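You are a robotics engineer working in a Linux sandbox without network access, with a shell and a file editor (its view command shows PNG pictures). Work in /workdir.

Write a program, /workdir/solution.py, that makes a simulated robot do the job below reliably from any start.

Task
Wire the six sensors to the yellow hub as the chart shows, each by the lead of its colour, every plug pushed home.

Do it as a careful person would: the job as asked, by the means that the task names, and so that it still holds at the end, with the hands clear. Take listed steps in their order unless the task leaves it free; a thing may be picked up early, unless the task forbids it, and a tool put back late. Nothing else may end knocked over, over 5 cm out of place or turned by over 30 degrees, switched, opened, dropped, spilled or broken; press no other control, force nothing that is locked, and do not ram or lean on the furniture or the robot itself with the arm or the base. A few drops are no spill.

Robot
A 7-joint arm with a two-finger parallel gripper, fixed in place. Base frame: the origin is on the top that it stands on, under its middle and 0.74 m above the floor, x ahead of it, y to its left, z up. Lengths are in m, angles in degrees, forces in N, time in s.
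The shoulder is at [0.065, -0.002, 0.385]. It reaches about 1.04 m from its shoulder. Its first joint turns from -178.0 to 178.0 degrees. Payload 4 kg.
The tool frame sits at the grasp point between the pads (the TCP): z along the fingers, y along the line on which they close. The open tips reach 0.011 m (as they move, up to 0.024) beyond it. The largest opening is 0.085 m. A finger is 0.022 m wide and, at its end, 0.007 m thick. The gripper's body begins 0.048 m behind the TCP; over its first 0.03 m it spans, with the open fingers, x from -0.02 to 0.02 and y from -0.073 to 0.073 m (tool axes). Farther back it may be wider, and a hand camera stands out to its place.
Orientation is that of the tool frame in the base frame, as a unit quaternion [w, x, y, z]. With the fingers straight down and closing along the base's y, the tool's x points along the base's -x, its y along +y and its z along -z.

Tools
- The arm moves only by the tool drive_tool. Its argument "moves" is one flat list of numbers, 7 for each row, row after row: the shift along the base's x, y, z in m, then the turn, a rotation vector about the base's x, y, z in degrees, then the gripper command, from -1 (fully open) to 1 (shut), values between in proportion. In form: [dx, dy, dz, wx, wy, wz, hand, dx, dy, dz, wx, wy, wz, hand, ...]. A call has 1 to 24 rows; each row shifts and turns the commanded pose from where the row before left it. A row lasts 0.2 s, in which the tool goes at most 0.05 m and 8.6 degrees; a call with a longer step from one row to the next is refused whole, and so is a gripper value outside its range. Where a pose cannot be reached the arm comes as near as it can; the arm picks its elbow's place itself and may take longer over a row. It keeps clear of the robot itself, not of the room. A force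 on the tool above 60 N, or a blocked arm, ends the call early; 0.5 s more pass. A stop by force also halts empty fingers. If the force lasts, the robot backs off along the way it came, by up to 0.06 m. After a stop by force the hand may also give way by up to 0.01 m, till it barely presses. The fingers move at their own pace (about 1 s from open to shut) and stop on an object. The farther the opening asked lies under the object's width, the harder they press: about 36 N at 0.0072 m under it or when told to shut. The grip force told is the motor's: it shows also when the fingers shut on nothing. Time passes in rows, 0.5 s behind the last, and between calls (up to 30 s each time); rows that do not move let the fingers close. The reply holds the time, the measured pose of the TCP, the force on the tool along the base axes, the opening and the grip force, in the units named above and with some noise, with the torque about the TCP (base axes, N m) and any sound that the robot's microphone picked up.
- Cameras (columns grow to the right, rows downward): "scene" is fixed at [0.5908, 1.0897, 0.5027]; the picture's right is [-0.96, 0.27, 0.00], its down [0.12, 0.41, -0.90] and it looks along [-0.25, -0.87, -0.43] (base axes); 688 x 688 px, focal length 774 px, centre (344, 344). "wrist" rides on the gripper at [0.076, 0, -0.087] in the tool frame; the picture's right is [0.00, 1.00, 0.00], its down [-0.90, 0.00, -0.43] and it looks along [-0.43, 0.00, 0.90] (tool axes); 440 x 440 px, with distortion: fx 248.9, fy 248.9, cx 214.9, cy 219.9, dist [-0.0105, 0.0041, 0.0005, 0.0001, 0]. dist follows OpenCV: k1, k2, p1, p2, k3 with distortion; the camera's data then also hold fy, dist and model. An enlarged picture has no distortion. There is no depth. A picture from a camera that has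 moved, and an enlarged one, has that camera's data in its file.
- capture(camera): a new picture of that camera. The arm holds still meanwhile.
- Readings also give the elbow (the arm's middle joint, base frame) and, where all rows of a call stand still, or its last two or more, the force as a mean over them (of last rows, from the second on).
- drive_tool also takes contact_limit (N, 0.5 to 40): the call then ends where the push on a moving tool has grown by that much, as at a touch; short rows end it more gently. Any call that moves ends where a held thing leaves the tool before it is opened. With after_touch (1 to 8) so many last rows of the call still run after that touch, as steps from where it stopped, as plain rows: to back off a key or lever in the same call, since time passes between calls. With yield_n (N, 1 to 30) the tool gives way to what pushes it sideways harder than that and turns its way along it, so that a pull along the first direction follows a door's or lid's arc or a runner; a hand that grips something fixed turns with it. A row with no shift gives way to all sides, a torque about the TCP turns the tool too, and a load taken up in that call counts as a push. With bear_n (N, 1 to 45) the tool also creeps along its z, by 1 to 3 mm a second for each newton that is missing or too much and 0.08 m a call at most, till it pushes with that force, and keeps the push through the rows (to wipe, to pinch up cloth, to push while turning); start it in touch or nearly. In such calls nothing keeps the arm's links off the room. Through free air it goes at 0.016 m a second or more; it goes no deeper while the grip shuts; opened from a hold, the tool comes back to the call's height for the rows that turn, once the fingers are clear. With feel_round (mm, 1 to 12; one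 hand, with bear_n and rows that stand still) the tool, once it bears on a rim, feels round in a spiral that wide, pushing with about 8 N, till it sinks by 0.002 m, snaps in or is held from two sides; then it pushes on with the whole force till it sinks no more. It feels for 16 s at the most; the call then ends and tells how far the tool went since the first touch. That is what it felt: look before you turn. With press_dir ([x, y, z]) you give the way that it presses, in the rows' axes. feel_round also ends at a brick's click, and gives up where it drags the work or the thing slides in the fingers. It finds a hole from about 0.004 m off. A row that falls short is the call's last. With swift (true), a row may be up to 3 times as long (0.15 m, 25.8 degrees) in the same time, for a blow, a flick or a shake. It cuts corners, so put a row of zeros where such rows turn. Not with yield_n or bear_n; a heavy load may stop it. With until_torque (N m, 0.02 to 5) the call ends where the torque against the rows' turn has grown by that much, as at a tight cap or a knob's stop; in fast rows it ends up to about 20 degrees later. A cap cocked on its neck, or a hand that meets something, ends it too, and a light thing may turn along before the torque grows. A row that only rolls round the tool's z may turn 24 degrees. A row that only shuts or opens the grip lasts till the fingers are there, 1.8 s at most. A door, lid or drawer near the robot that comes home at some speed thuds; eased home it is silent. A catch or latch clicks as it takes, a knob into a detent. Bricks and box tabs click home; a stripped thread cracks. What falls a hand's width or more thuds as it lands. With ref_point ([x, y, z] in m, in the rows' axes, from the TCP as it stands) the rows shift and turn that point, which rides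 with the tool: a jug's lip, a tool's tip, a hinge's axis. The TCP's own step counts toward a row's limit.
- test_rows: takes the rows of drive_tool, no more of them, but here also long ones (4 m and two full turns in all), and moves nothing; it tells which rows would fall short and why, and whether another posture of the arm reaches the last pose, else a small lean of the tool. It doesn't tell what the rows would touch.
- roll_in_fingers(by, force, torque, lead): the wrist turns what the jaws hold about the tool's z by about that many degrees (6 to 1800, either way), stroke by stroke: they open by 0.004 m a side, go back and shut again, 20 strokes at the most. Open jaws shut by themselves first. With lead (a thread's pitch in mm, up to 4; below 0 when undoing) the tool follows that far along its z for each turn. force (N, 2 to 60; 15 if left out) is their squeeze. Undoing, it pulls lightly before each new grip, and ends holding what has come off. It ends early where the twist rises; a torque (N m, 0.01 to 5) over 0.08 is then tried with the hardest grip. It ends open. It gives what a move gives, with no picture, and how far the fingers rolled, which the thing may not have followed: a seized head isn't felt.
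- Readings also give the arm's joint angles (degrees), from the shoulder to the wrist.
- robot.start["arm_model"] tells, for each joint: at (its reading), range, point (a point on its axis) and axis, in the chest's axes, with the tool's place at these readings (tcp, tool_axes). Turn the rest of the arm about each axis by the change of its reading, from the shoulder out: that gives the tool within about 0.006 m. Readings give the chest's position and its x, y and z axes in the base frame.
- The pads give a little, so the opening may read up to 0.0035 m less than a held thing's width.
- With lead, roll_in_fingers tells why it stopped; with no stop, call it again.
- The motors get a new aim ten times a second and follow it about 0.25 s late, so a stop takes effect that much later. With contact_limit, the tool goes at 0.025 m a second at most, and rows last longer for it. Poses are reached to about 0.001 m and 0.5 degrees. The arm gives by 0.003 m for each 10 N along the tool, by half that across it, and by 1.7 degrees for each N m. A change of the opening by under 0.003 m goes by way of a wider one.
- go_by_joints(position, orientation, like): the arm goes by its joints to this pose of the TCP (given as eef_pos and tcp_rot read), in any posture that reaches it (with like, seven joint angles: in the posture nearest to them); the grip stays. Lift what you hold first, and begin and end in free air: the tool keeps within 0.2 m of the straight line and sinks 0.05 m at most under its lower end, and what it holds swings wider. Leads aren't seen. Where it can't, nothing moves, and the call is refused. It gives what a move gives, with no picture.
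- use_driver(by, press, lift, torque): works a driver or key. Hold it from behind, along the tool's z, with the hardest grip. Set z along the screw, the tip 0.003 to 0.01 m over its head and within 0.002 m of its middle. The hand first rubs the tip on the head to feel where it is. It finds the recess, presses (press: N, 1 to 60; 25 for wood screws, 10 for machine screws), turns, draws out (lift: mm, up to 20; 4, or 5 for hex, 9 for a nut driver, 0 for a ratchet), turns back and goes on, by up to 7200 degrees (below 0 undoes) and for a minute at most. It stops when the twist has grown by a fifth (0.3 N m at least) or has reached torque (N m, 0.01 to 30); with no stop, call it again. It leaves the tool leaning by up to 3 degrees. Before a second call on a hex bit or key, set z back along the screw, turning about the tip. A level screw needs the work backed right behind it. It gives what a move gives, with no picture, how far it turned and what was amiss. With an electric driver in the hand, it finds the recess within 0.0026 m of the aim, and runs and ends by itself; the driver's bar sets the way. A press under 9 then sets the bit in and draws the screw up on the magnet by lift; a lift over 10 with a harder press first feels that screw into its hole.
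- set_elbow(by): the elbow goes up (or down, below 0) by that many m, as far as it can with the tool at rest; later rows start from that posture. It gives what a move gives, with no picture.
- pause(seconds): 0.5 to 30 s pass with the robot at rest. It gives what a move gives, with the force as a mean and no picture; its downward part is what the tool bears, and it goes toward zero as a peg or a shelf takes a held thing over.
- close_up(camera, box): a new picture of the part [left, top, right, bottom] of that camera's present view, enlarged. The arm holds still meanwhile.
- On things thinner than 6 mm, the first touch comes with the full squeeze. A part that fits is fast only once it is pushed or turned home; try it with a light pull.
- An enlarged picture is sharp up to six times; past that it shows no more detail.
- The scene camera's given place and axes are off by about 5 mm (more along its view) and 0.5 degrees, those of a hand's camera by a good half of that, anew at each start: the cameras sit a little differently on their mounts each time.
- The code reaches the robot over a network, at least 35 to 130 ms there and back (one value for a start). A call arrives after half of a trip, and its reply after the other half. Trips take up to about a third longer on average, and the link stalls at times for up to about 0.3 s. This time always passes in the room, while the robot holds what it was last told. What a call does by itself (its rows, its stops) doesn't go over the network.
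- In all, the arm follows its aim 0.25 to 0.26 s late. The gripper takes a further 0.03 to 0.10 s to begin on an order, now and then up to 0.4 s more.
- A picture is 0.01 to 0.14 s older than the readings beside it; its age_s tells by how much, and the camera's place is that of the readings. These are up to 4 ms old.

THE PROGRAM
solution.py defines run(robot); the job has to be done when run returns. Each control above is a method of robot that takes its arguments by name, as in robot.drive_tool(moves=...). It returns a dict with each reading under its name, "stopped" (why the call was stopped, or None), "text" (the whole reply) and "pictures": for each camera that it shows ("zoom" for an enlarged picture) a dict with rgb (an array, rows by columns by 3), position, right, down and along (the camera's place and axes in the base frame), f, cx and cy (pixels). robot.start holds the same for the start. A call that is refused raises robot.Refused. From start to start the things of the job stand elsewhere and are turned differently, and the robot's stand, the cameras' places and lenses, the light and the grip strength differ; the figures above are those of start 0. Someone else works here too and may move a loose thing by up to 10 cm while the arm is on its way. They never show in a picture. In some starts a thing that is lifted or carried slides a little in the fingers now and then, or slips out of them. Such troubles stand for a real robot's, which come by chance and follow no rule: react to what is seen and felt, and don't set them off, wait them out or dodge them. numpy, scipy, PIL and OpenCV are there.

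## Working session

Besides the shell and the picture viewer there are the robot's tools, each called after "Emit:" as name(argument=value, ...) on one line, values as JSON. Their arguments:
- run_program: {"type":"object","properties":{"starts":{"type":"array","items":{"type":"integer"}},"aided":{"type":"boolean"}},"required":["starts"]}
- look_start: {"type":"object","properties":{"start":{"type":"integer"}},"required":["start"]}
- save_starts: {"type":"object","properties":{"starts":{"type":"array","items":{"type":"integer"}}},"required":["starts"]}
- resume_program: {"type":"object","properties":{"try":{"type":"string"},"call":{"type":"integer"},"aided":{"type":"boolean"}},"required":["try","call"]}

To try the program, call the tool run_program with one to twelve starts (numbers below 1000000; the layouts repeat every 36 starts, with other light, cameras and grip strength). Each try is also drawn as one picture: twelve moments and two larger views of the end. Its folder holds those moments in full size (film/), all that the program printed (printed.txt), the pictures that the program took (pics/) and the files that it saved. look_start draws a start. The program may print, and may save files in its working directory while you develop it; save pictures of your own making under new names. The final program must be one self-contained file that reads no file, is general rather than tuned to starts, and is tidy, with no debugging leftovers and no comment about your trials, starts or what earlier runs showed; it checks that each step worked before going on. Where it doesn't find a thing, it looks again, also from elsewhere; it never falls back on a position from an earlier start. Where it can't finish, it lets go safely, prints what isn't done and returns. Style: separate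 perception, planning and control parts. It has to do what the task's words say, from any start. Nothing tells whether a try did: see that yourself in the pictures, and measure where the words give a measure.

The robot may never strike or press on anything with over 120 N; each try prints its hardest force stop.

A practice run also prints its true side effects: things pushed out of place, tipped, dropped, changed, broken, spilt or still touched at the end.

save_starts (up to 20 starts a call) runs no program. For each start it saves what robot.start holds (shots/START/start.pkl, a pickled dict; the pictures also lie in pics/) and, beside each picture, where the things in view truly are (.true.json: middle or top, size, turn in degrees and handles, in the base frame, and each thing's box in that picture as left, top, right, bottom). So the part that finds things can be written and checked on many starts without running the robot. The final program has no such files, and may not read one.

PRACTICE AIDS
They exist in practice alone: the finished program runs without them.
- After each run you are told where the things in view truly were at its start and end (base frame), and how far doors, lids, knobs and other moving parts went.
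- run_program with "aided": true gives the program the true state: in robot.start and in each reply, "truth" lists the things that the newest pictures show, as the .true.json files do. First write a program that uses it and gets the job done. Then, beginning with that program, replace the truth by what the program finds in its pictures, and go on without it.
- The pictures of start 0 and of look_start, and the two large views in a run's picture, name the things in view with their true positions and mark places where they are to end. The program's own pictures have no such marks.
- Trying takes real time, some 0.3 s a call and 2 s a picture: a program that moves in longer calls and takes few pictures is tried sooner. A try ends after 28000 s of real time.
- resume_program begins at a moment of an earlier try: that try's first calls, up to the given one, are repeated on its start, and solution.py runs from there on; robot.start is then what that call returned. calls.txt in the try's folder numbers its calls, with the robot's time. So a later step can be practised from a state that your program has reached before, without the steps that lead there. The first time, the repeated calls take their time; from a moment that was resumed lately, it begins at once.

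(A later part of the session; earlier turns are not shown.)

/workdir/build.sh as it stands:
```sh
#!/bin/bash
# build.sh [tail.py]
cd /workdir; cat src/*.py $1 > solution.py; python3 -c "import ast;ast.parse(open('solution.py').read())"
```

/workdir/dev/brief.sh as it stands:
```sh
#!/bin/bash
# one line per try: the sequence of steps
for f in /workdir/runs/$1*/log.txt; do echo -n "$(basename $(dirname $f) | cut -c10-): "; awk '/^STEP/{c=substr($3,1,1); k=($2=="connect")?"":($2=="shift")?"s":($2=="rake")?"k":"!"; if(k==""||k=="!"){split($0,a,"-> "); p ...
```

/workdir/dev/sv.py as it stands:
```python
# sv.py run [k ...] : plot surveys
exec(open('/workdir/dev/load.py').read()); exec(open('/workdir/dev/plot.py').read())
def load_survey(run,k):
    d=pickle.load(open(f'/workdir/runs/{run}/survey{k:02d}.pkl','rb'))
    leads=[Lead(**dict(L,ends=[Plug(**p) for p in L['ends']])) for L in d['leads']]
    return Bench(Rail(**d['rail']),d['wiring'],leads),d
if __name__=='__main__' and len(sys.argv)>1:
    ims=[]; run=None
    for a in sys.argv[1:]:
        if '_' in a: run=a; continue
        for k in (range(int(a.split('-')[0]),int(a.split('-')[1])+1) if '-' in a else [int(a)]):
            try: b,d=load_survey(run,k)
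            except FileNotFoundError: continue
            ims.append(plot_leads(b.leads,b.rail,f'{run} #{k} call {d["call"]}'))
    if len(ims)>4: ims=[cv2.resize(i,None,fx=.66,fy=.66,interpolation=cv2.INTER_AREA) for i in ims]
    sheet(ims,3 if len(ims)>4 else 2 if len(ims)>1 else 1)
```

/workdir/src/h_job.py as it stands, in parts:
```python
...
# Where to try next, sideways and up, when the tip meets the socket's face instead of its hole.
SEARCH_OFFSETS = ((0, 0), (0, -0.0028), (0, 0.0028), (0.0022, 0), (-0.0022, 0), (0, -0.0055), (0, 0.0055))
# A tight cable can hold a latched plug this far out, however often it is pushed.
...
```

```bash
cd /workdir; for f in runs/015*/log.txt; do :; done; sed -i 's/cut -c10-/cut -c10-/' dev/brief.sh; dev/brief.sh 015; for s in runs/015*; do echo -n "$(basename $s | cut -c10-) last: "; grep INSPECT $s/log.txt | tail -24 | awk '{s[$2]+=$3/2} END{for(k in s) printf "%s:%.1f ",k,s[k]; print ""}'; done
```

```text
1008:  k:b p5 pC yA s:y[shake] s:y s:y s:y s:y y3 g1 gB s:b k:b bE k:b s:b s:b b6 rF r4(3) o2 s:o oD !yA
10089:  s:b bE b6 k:y y3 s:y yA s:p pC p5 oD o2 rF r4 gB g1
11098:  bE b6 k:p p5 pC oD o2 yA k:y y3 r4 rF gB g1
12107:  bE b6 p5 pC rF s:r r4 yA y3 o2 oD g1 s:g gB
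2017:  bE b6 pC p5 o2 oD yA s:y y3 rF k:r r4 gB g1
3026:  r4 s:r rF bE b6 pC s:p p5 o2 oD g1 s:g gB yA s:y k:y s:y y3
4035:  yA k:y y3 s:p pC p5 bE s:b b6 rF s:r r4 gB g1 o2 oD
5044:  p5 pC s:b b6 bE rF r4 yA y3 o2 oD gB g1 !rF !rF
6053:  bE s:b b6 s:y s:p s:r p5 pC(3) rF r4 s:g gB k:g yA k:g g1(3) s:y s:y s:y oD o2 s:y s:y s:y y3 !rF
7062:  bE b6 rF s:r s:r s:r r4 pC(3) p5 y3 yA oD o2 g1 s:g gB
8071:  bE b6 r4 rF pC p5 y3 s:y k:y oD yA o2 g1 s:g gB
9080:  bE[X] s:b rF s:r[shake] s:r s:r s:r r4 bE k:b b6 s:p pC p5 y3 s:y yA o2 oD g1 s:g gB !rF
1008 last: A:-0.4 4:-1.1 B:-1.0 5:-0.9 C:-0.9 6:-1.2 D:-1.1 E:-1.1 F:-1.1 1:-1.1 2:-1.0 3:-0.9 
10089 last: A:-1.5 4:-1.2 B:-1.3 5:-1.2 C:-1.4 6:-1.4 D:-0.9 E:-1.0 F:-1.0 1:-1.2 2:-1.4 3:-1.2 
11098 last: A:-1.2 4:-1.6 B:-1.1 5:-1.5 C:-1.2 6:-1.5 D:-1.6 E:-1.6 F:-1.8 1:-1.1 2:-1.2 3:-1.4 
12107 last: A:-1.5 4:-1.4 B:-1.4 5:-1.5 C:-1.4 6:-1.5 D:-1.2 E:-1.2 F:-1.3 1:-1.6 2:-1.4 3:-1.4 
2017 last: A:-1.3 4:-1.4 B:-1.4 5:-1.2 C:-1.2 6:-1.3 D:-1.2 E:-1.2 F:-1.1 1:-1.3 2:-1.1 3:-1.1 
3026 last: A:-0.9 4:-1.2 B:-0.9 5:-1.1 C:-0.9 6:-1.2 D:-1.4 E:-1.6 F:-1.2 1:-1.1 2:-0.9 3:-1.2 
4035 last: A:-0.8 4:-1.4 B:-0.8 5:-1.2 C:-1.0 6:-1.4 D:-1.6 E:-1.5 F:-1.4 1:-1.1 2:-1.0 3:-0.4 
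5044 last: A:-1.2 4:-0.9 B:-1.3 5:-0.8 C:-1.2 6:-0.9 D:-0.8 E:-0.8 F:-0.5 1:-1.1 2:-1.1 3:-0.9 
6053 last: A:-0.9 4:-0.8 B:-0.8 5:-1.1 C:-0.7 6:-0.9 D:-1.2 E:-1.1 F:-0.9 1:-0.7 2:-1.0 3:-0.6 
7062 last: A:-1.4 4:-1.5 B:-1.5 5:-1.2 C:-1.5 6:-1.3 D:-1.1 E:-1.1 F:-1.2 1:-1.3 2:-1.3 3:-1.2 
8071 last: A:-1.2 4:-1.4 B:-1.2 5:-1.2 C:-1.1 6:-1.3 D:-1.4 E:-1.2 F:-1.2 1:-1.1 2:-1.1 3:-0.7 
9080 last: A:-1.5 4:-1.4 B:-1.2 5:-1.4 C:-1.3 6:-1.4 D:-1.4 E:-1.2 F:-1.3 1:-1.5 2:-1.4 3:-1.3 
```

View /workdir/runs/015_start6053/film.png

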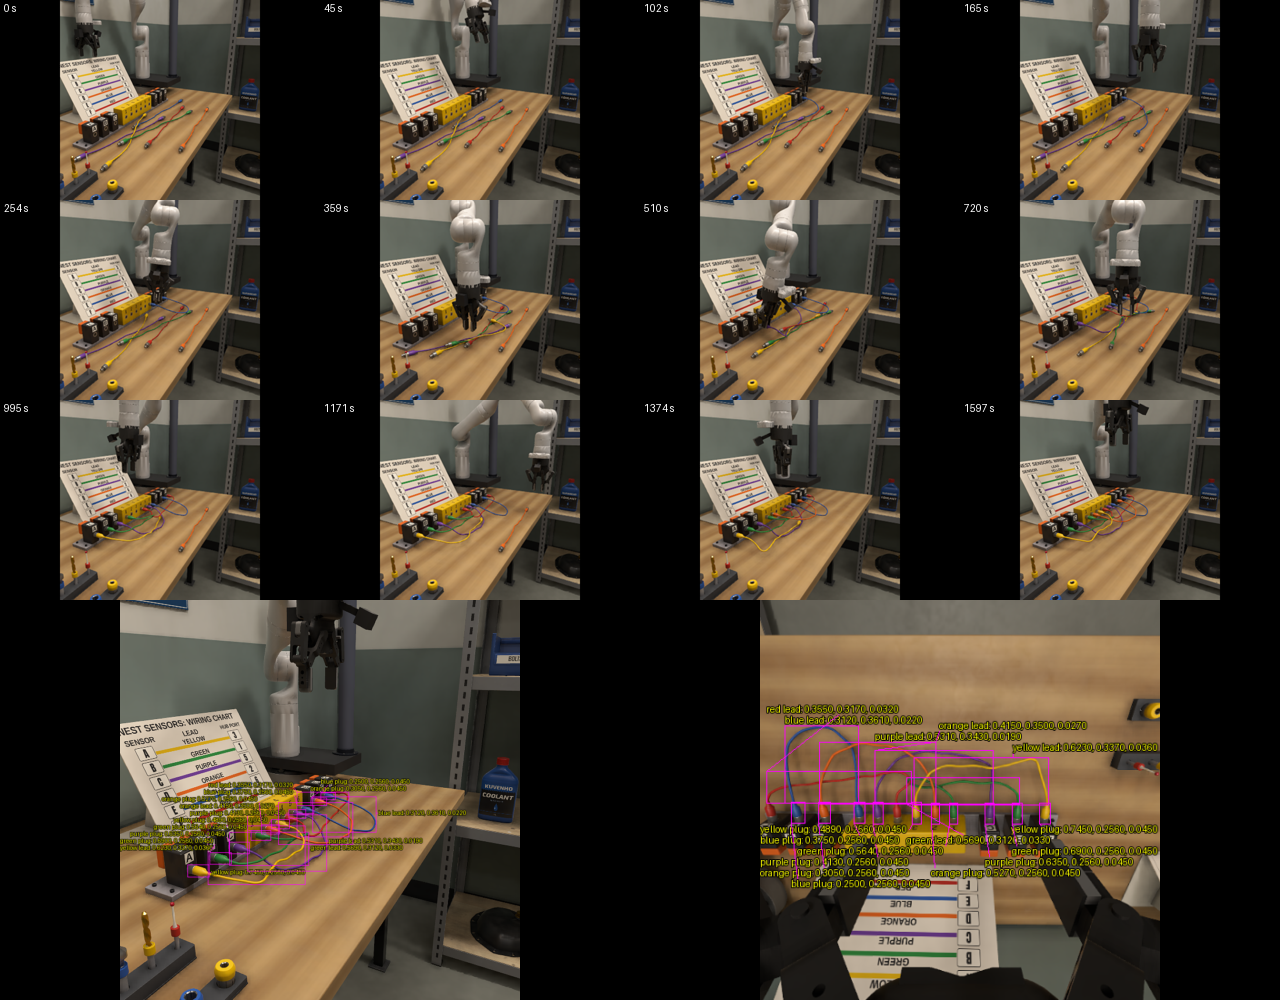

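```bash
cd /workdir; python3 - <<'E'
import glob,re
for f in sorted(glob.glob('runs/01[345]_*/log.txt')):
    blocks=open(f).read().split('\nSURVEY')
    for b in blocks:
        H=[l for l in b.split('\n') if 'HOLD' in l]
        if len(H)>1:
            print(f.split('/')[1],b.split()[0])
            for l in b.split('\n'):
                if l.startswith('STEP') or 'REFIND' in l or 'TAKE' in l or 'snap' in l: print('   ',l[:150])
            print('   ',H[0]); print('   ',H[-1][H[-1].index('|'):])
E
```

```text
013_start17 1
    STEP connect purple plug(194.4,111.1,7.5) grip (194.4,111.1,24.6) y11.7 p0.0 r0.0 rad7.5 o27 -> C (165.0,24.4,62.1) y-90.0 p-0.0 r0.0 cost 12.0
      REFIND (194.4,111.1,7.5)->(194.8,111.0,7.8) dir 12->12 tilt 0.0->5.4 fit 0.18
      TAKE (194.8,111.0,24.6) y11.6 p0.0 r0.0 o27
      #69 t116 drive n5  (164.6,21.1,64.9) y-89.5 p4.4 r0.3 F[-0.2 16.4  1. ] w15.1 j[-69, 68, 33, 61, -41, 60, -73] snap 
      HOLD was mid[ 0.1  0.  18.3] tip[35.1  0.  18.3] tilt-0.0 fit0.18 | found mid[ 1.2  0.3 15.5] tip[36.1  0.  13.4] tilt-3.4 fit191.03
    | found mid[ 0.6  0.2 15.5] tip[35.5  0.1 13.6] tilt-3.1 fit284.59
013_start22 4
    STEP connect purple plug(203.0,133.4,7.5) grip (203.0,133.4,24.6) y19.9 p0.0 r0.0 rad7.5 o27 -> C (165.0,24.4,62.1) y-90.0 p-0.0 r0.0 cost 8.5
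      REFIND (203.0,133.4,7.5)->(203.3,133.3,8.4) dir 20->19 tilt 0.0->5.2 fit 0.18
      TAKE (203.3,133.3,24.6) y19.5 p0.0 r0.0 o27
      #182 t283 drive n7  (164.3,21.1,63.6) y-89.5 p4.1 r0.0 F[-0.4 11.6  0.5] w15.2 j[23, 68, 35, 63, -43, 60, -73] snap 
      HOLD was mid[ 0.2  0.  17.4] tip[35.2  0.  17.2] tilt-0.4 fit0.18 | found mid[-0.7  0.3 15.5] tip[34.2  0.1 13.9] tilt-2.6 fit248.79
    | found mid[-0.6 -0.  15.3] tip[34.4 -0.1 13.5] tilt-2.9 fit304.61
014_start0 3
    STEP connect purple plug(251.4,76.6,7.5) grip (251.4,76.6,24.6) y-22.2 p0.0 r0.0 rad7.5 o27 -> C (165.0,24.4,62.1) y-90.0 p-0.0 r0.0 cost -2.6
      REFIND (251.4,76.6,7.5)->(252.4,76.9,9.6) dir -22->-22 tilt 0.0->3.9 fit 0.18
      TAKE (251.7,77.2,26.5) y-21.8 p-8.0 r0.0 o27
      #140 t219 drive n7  (165.2,23.3,65.8) y-89.8 p-3.5 r-0.4 F[-3.1 13.8  5.4] w15.0 j[43, 58, 20, 82, -20, 42, -61] snap 
      HOLD was mid[-0.9  0.  16.8] tip[34.   0.  19.3] tilt4.1 fit0.18 | found mid[-0.9  0.3 17. ] tip[34.   0.1 19.6] tilt4.1 fit225.18
    | found mid[-1.   0.3 17.5] tip[33.9  0.1 20. ] tilt4.1 fit229.49
015_start1008 21
    STEP connect red plug(43.1,159.0,7.5) grip (42.8,161.3,26.2) y6.1 p0.0 r-7.0 rad7.5 o27 -> 4 (-19.0,24.4,63.8) y-90.0 p-0.0 r0.0 cost -1.2
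      REFIND (43.1,159.0,7.5)->(43.7,158.8,8.8) dir 6->6 tilt 0.0->2.4 fit 0.19
      TAKE (43.4,161.1,26.2) y5.7 p0.0 r-7.0 o27
      #772 t1253 drive n7  (-18.9,19.9,65.0) y-89.5 p2.5 r0.1 F[ 1.4 18.4  2.6] w15.7 j[23, 46, 3, 117, -16, 17, -50] snap 
      HOLD was mid[-0.5  0.  19.5] tip[34.5 -0.  19.8] tilt0.4 fit0.19 | found mid[-2.2  1.  17.2] tip[32.8  0.9 16.3] tilt-1.6 fit183.38
    | found mid[-2.2  0.7 17.2] tip[32.8  0.6 16.2] tilt-1.7 fit162.22
015_start6053 8
    STEP connect purple plug(258.4,52.5,7.5) grip (256.7,55.7,28.2) y162.8 p15.0 r7.0 rad7.5 o27 -> C (165.0,27.0,65.9) y90.0 p15.0 r0.0 cost 0.4
      REFIND (258.4,52.5,7.5)->(259.7,52.6,7.6) dir -17->-19 tilt 0.0->-6.3 fit 0.16
      TAKE (258.0,55.9,28.2) y161.5 p15.0 r7.0 o27
      #327 t519 drive n7  (163.9,24.7,67.6) y90.5 p12.9 r-0.5 F[ 4.3 14.5 -6.3] w15.8 j[33, 69, 7, 52, 4, 64, 58] snap 
      HOLD was mid[ 2.9  0.  21.4] tip[-30.9   0.   30.4] tilt14.8 fit0.16 | found mid[ 5.5  0.8 19.6] tip[-28.4   1.8  28.5] tilt14.7 fit186.66
    | found mid[ 5.1  0.4 19.3] tip[-28.7   1.2  28.1] tilt14.6 fit123.28
015_start6053 16
    STEP connect green plug(23.9,186.4,10.8) grip (23.9,186.4,27.8) y48.5 p0.0 r0.0 rad7.5 o27 -> 1 (95.0,25.3,62.0) y-90.0 p-3.0 r0.0 cost -1.6
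      REFIND (23.9,186.4,10.8)->(24.5,187.8,12.0) dir 48->50 tilt -3.0->1.3 fit 0.18
      TAKE (24.5,187.8,29.0) y49.6 p0.0 r0.0 o27
      #634 t984 drive n7  (94.0,23.9,65.0) y-89.3 p-1.5 r0.4 F[ 6.1 15.9 -6.7] w16.0 j[53, 67, 51, 80, -55, 58, -81] snap 
      HOLD was mid[ 0.5  0.  17.1] tip[35.5 -0.  16.2] tilt-1.4 fit0.18 | found mid[ 0.2  0.6 16.9] tip[35.2  0.1 18.7] tilt2.8 fit197.95
    | found mid[ 0.7 -0.1 16.9] tip[35.7 -0.4 18.6] tilt2.7 fit253.03
015_start7062 8
    STEP connect purple plug(169.8,68.9,7.5) grip (169.8,68.9,24.6) y7.2 p0.0 r0.0 rad7.5 o27 -> C (165.0,24.4,62.1) y-90.0 p-0.0 r0.0 cost 5.4
      REFIND (169.8,68.9,7.5)->(170.0,69.0,7.9) dir 7->7 tilt 0.0->5.0 fit 0.17
      TAKE (170.0,69.0,24.6) y6.8 p0.0 r0.0 o27
      #316 t525 drive n7  (164.1,22.4,63.7) y-89.4 p2.4 r0.0 F[-0.  12.  -1.7] w15.2 j[37, 68, 48, 74, -56, 61, -69] snap 
      HOLD was mid[ 0.   0.  17.4] tip[35.   0.  17.5] tilt0.2 fit0.17 | found mid[ 0.2 -0.1 15.1] tip[35.2 -0.3 13.9] tilt-1.9 fit220.14
    | found mid[ 0.1  0.3 15.2] tip[35.1  0.1 14.1] tilt-1.7 fit222.10
```

```bash
cd /workdir; python3 - <<'E'
import glob,re,numpy as np
n=0
for f in sorted(glob.glob('runs/01[2345]_*/log.txt')):
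    blocks=open(f).read().split('\nSURVEY')
    for b in blocks:
        H=[l for l in b.split('\n') if 'HOLD' in l]
        if not H: continue
        n+=1
        v=[np.array(x.split(),float) for x in re.findall(r'\[([^\]]*)\]',H[0])]
        d=v[3]-v[1]
        if abs(d[2])>1.2 or abs(d[0])>2.5:
            st=[l for l in b.split('\n') if l.startswith('STEP')][0].split()
            snap=[l for l in b.split('\n') if 'snap' in l]
            F=re.search(r'F\[[^\]]*\]',snap[0]).group(0) if snap else None
            print(f.split('/')[1],b.split()[0],st[2],st[st.index('->')+1],st[st.index('->')+3],'tries',len(H),'dtip',np.round(d,1),'dmid',np.round(v[2]-v[0],1),H[0].split()[-1],F)
print(n)
E
sed -n 1,60p dev/hold.py
```

```text
012_start10 4 orange D y90.0 tries 1 dtip [ 0.1  0.5 -2.1] dmid [ 0.1  0.4 -0.1] fit69.02 F[-3.5 19.   0.8]
012_start10 15 red 4 y90.0 tries 1 dtip [ 0.8  0.5 -3.1] dmid [ 0.7  0.4 -0.3] fit49.01 F[ 1.5 18.1 -3.6]
012_start11 9 purple 5 y90.0 tries 1 dtip [ 2.2  0.2 -3.6] dmid [ 2.4  0.6 -2.3] fit85.85 F[-2.6 20.8 -0.9]
012_start11 11 yellow 3 y90.0 tries 1 dtip [-1.4 -0.3 -1.6] dmid [-1.4 -0.   0. ] fit68.92 F[ 0.1 15.4 -4.1]
012_start11 14 green 1 y90.0 tries 1 dtip [-0.6 -0.1 -2.5] dmid [-0.8  0.2  0.5] fit65.90 F[ 2.5 14.9 -2.4]
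012_start13 4 purple C y90.0 tries 1 dtip [ 1.4  1.1 -1.7] dmid [ 1.5  0.7 -1.5] fit129.05 F[ 2.  11.8 -0. ]
012_start14 2 red F y90.0 tries 1 dtip [-1.6  0.7 -1.8] dmid [-1.7  0.8  0.5] fit85.37 F[-6.6 32.5  1. ]
012_start16 12 orange D y90.0 tries 1 dtip [-0.8  0.  -1.5] dmid [-0.8  0.2  1. ] fit80.65 F[-1.6 15.8 -6.7]
012_start2 19 green B y90.0 tries 1 dtip [ 1.1  0.4 -2.4] dmid [ 1.3  0.3 -0.6] fit80.73 F[-0.4 11.4 -0. ]
012_start3 16 red 4 y90.0 tries 1 dtip [ 2.3  0.2 -2.8] dmid [ 2.5  0.2 -1.5] fit63.35 F[-1.8 20.8 -1.7]
012_start3 17 green B y90.0 tries 1 dtip [-0.3  0.5 -2.8] dmid [0.5 0.4 1. ] fit131.15 F[ 2.9 14.8 -3.3]
012_start3 20 orange D y90.0 tries 1 dtip [-0.8  0.4 -3. ] dmid [-1.   0.5  0.3] fit67.80 F[-2.4 21.5 -3.3]
012_start5 8 orange 2 y90.0 tries 1 dtip [ 0.1 -0.1 -1.8] dmid [ 0.3  0.  -0.2] fit51.77 F[ 2.2 15.6 -3.4]
012_start5 18 red 4 y90.0 tries 1 dtip [ 0.7  0.2 -2.2] dmid [ 0.8 -0.   0. ] fit19.64 F[ 0.2 18.  -2.8]
012_start6 6 purple C y90.0 tries 1 dtip [ 0.2 -0.6 -2.1] dmid [ 0.1 -0.7  0.2] fit100.27 F[ 2.7 13.8 -3. ]
012_start6 9 purple 5 y90.0 tries 1 dtip [ 0.5 -1.  -3.1] dmid [ 0.6 -0.7  0.7] fit96.55 F[-0.3 22.7 -4.1]
012_start6 10 yellow 3 y90.0 tries 1 dtip [-1.6 -0.8 -1.4] dmid [-1.6 -0.5  2.1] fit64.13 F[ 0.1 16.5 -2.8]
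012_start8 17 yellow A y90.0 tries 1 dtip [ 1.4  0.3 -5.5] dmid [ 2.1  0.2 -1.4] fit82.22 F[ 0.3 12.3 -1.7]
013_start14 5 yellow A y90.0 tries 1 dtip [ 0.5  0.8 -2. ] dmid [ 0.4  0.6 -0.1] fit70.88 F[ 2.8 11.3 -4.2]
013_start14 21 purple C y90.0 tries 1 dtip [-1.1  0.9 -1.6] dmid [-0.9  0.8  0.8] fit134.27 F[ 1.5 12.4 -4.1]
013_start16 6 purple C y90.0 tries 1 dtip [-0.1  0.8 -4. ] dmid [ 1.5  0.8 -0.4] fit238.37 F[ 0.6 12.1 -1.4]
013_start16 10 yellow 3 y90.0 tries 1 dtip [-1.1  0.2 -1.7] dmid [-1.2  0.4  1. ] fit62.99 F[ 5.2 14.2 -8.1]
013_start16 11 orange D y90.0 tries 1 dtip [-1.2 -0.2 -3.3] dmid [-1.3  0.   0. ] fit79.90 F[-3.6 19.1 -6.6]
013_start16 15 green B y-90.0 tries 1 dtip [-0.1  0.1 -3.5] dmid [-1.1  0.3 -0.2] fit206.44 F[-0.1 11.1  0.4]
013_start17 1 purple C y-90.0 tries 3 dtip [ 1.   0.  -4.9] dmid [ 1.1  0.3 -2.8] fit191.03 F[-0.2 16.4  1. ]
013_start21 12 yellow 3 y90.0 tries 1 dtip [ 4.5  0.1 -2.3] dmid [5.  0.3 0.5] fit62.93 F[-1.  18.4 -2.7]
013_start22 4 purple C y-90.0 tries 3 dtip [-1.   0.1 -3.3] dmid [-0.9  0.3 -1.9] fit248.79 F[-0.4 11.6  0.5]
013_start23 8 red 4 y90.0 tries 1 dtip [ 1.5  1.4 -2.5] dmid [ 1.7  1.  -0.7] fit59.63 F[-0.4 21.5 -2.6]
013_start7 1 blue E y90.0 tries 1 dtip [-0.1 -0.3 -1.9] dmid [-0.2 -0.2  1. ] fit70.54 F[-3.3 14.9 -3.4]
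014_start0 2 purple 5 y90.0 tries 1 dtip [-0.6  0.2 -1.3] dmid [-0.4  0.2  0.9] fit78.80 F[-1.1 18.9  5.5]
014_start0 11 green 1 y90.0 tries 1 dtip [-0.1 -0.  -1.7] dmid [-0.2  0.2  0.7] fit52.18 F[ 0.9 14.3 -0.4]
014_start25 1 blue E y90.0 tries 1 dtip [-0.4  0.4 -1.8] dmid [-0.4  0.5 -0.3] fit66.50 F[-0.7 15.5 -3.5]
014_start25 12 red 4 y90.0 tries 1 dtip [ 0.1  0.4 -1.9] dmid [ 0.   0.1 -0.2] fit65.03 F[ 0.9 15.6 -3.3]
014_start25 19 yellow 3 y90.0 tries 1 dtip [-1.1  0.1  1.5] dmid [-1.1  0.3  0.1] fit86.20 F[ 3.4 15.  -6.4]
014_start25 22 yellow A y90.0 tries 1 dtip [-1.1  0.3 -2. ] dmid [-1.2  0.3  0.4] fit72.75 F[ 3.3 10.6 -3.2]
014_start26 4 red F y90.0 tries 1 dtip [-0.9  0.2 -1.4] dmid [-0.6  0.3 -0.5] fit125.33 F[-7.3 19.5  6.4]
014_start27 6 red 4 y90.0 tries 1 dtip [ 7.1 -0.   0.1] dmid [ 7.1 -0.1  0.3] fit91.98 F[ 1.8 17.1 -6.8]
014_start27 13 green B y90.0 tries 1 dtip [ 0.2  0.  -1.8] dmid [0.4 0.2 0. ] fit66.25 F[ 3.2 12.1 -3.6]
014_start29 11 orange 2 y90.0 tries 1 dtip [ 1.3  1.1 -2.3] dmid [ 1.3  0.9 -0.9] fit75.85 F[ 1.5 14.6 -1.8]
014_start35 11 yellow A y90.0 tries 1 dtip [-1.9  0.5 -2.7] dmid [-1.5  0.2  1.1] fit57.62 F[ 1.6 12.1 -1.7]
014_start35 15 orange D y90.0 tries 1 dtip [-0.9  0.2 -2.2] dmid [-0.7  0.3  1.6] fit95.21 F[-4.6 22.3  0.3]
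014_start35 16 green B y-90.0 tries 1 dtip [ 0.4 -0.  -2.5] dmid [ 0.4  0.3 -1.7] fit226.24 F[-0.1 11.   0.1]
015_start1008 21 red 4 y-90.0 tries 3 dtip [-1.7  0.9 -3.5] dmid [-1.7  1.  -2.3] fit183.38 F[ 1.4 18.4  2.6]
015_start12107 3 purple 5 y90.0 tries 1 dtip [-0.3  0.8 -1.6] dmid [-0.1  1.1  0. ] fit70.13 F[-0.9 15.3 -5.1]
015_start3026 3 red F y90.0 tries 1 dtip [ 0.2  0.8 -1.7] dmid [ 0.5  1.  -0.6] fit108.19 F[-5.9 21.8  2.7]
015_start4035 12 red 4 y90.0 tries 1 dtip [-0.5  0.1 -2. ] dmid [-0.5  0.   0.4] fit61.86 F[-0.9 17.2 -1.2]
015_start4035 13 green B y90.0 tries 1 dtip [ 0.  -0.1 -2. ] dmid [ 0.2  0.  -0.5] fit72.27 F[ 3.1 12.6 -2.1]
015_start5044 6 red F y90.0 tries 1 dtip [ 0.9  0.1 -2.4] dmid [ 1.   0.2 -0.4] fit63.41 F[-9.7 27.   4.1]
015_start6053 8 purple C y90.0 tries 3 dtip [ 2.5  1.8 -1.9] dmid [ 2.6  0.8 -1.8] fit186.66 F[ 4.3 14.5 -6.3]
015_start6053 10 red 4 y90.0 tries 1 dtip [ 2.8  0.9 -1. ] dmid [ 2.9  0.9 -1.1] fit212.99 F[ 2.  17.8 -1.6]
015_start6053 16 green 1 y-90.0 tries 3 dtip [-0.3  0.1  2.5] dmid [-0.3  0.6 -0.2] fit197.95 F[ 6.1 15.9 -6.7]
015_start6053 25 yellow 3 y90.0 tries 1 dtip [-0.9  0.4 -4.7] dmid [0.  0.7 0.2] fit120.39 F[ 1.5 18.  -3.6]
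015_start7062 8 purple C y-90.0 tries 3 dtip [ 0.2 -0.3 -3.6] dmid [ 0.2 -0.1 -2.3] fit220.14 F[-0.  12.  -1.7]
567
exec(open('/workdir/dev/sv.py').read().split("if __name__")[0])
import re
num=r'-?\d+\.?\d*'
def vec(s): return np.array([float(x) for x in re.findall(num,s)])
@lru_cache(None)
def pic_files(run):
    fs=sorted(glob.glob(f'/workdir/runs/{run}/pics/*.png'),key=lambda f:int(f.split('/')[-1].split('_')[0]))[2:]
    calls=[int(l.split()[0][1:]) for l in open(f'/workdir/runs/{run}/log.txt') if l.startswith('  #') and l.split()[1] in('close_up','capture')]
    return dict(zip(calls,fs))
def hold_cases(pattern):
    out=[]
    for f in sorted(glob.glob(f'/workdir/runs/{pattern}*/log.txt')):
        run=f.split('/')[3]; L=open(f).read().split('\n')
        for i,l in enumerate(L):
            if l.startswith('STEP'): step=l
            if l.startswith('SURVEY'): k=int(l.split()[1])
            if 'close_up' in l: call=int(l.split()[0][1:])
            if 'HOLD' in l:
                mids=[vec(x)/1000 for x in re.findall(r'mid\[([^]]*)\]',l)]; tips=[vec(x)/1000 for x in re.findall(r'tip\[([^]]*)\]',l)]
                c=step.split()[2]
                out.append(dict(run=run,k=k,call=call,colour=c,socket=step.split('-> ')[1][0],holds=[Plug(c,t,unit(t-m)) for m,t in zip(mids,tips)]))
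    return out
def case_view(c):
    d=pickle.load(open(f"/workdir/runs/{c['run']}/survey01.pkl",'rb'))
    f=pic_files(c['run'])[c['call']]
    v=View(loadpic(f),d['err']); v.tool_axes=Rotation.from_matrix(np.column_stack([v.picture[k] for k in ("right","down","along")])).as_matrix()@CAMERA_AXES.T; v.tool_position=v.picture["position"]-v.tool_axes@CAMERA_AT; return v,d['gains'],Pose.of(v.tool_position,v.tool_axes),Rail(**d['rail'])
def draw(v,plugs,cols,text,size=400):
    im=np.ascontiguousarray((255*(v.rgb/255.)**0.7).astype(np.uint8)); s=size/len(im); im=cv2.resize(im,(size,size),interpolation=cv2.INTER_CUBIC)
    for p,col in zip(plugs,cols):
        for q in v.project(np.vstack([plug_outline(p,v.position),p.tip])): cv2.circle(im,(int((q[0]+.5)*s),int((q[1]+.5)*s)),1,col,-1)
    cv2.putText(im,text,(4,14),0,0.45,(255,255,255)); return im
if __name__=='__main__' and len(sys.argv)>1:
    C=hold_cases('010'); want=sys.argv[1:]; ims=[]
    for c in C:
        if f"{c['run'][9:]}:{c['k']}" in want:
            v,g,pose,rail=case_view(c)
            ims.append(draw(v,[h.in_base(pose) for h in c['holds'][:2]],[(255,255,255),(0,255,255)],f"{c['run']} S{c['k']} {c['socket']}",440))
    sheet(ims,4)
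```

```bash
cd /workdir; sed -i 's/SEARCH_OFFSETS = ((0, 0), (0, -0.0028), (0, 0.0028), (0.0022, 0), (-0.0022, 0), (0, -0.0055), (0, 0.0055))/SEARCH_OFFSETS = ((0, 0), (0, 0.0028), (0, -0.0028), (0.0022, 0), (-0.0022, 0), (0, 0.0055), (0, -0.0055))/' src/h_job.py; grep -n SEARCH_OFFSETS src/h_job.py; ./build.sh dev/tail.py; python3 -c "
import random; random.seed(5)
print([36*random.randrange(400,27000)+k for k in range(12,24)])"
```

```text
52:SEARCH_OFFSETS = ((0, 0), (0, 0.0028), (0, -0.0028), (0.0022, 0), (-0.0022, 0), (0, 0.0055), (0, -0.0055))
211:        for sideways, up in SEARCH_OFFSETS:
[749208, 315733, 889430, 437343, 952432, 828881, 887202, 783559, 639668, 48621, 563674, 929759]
```

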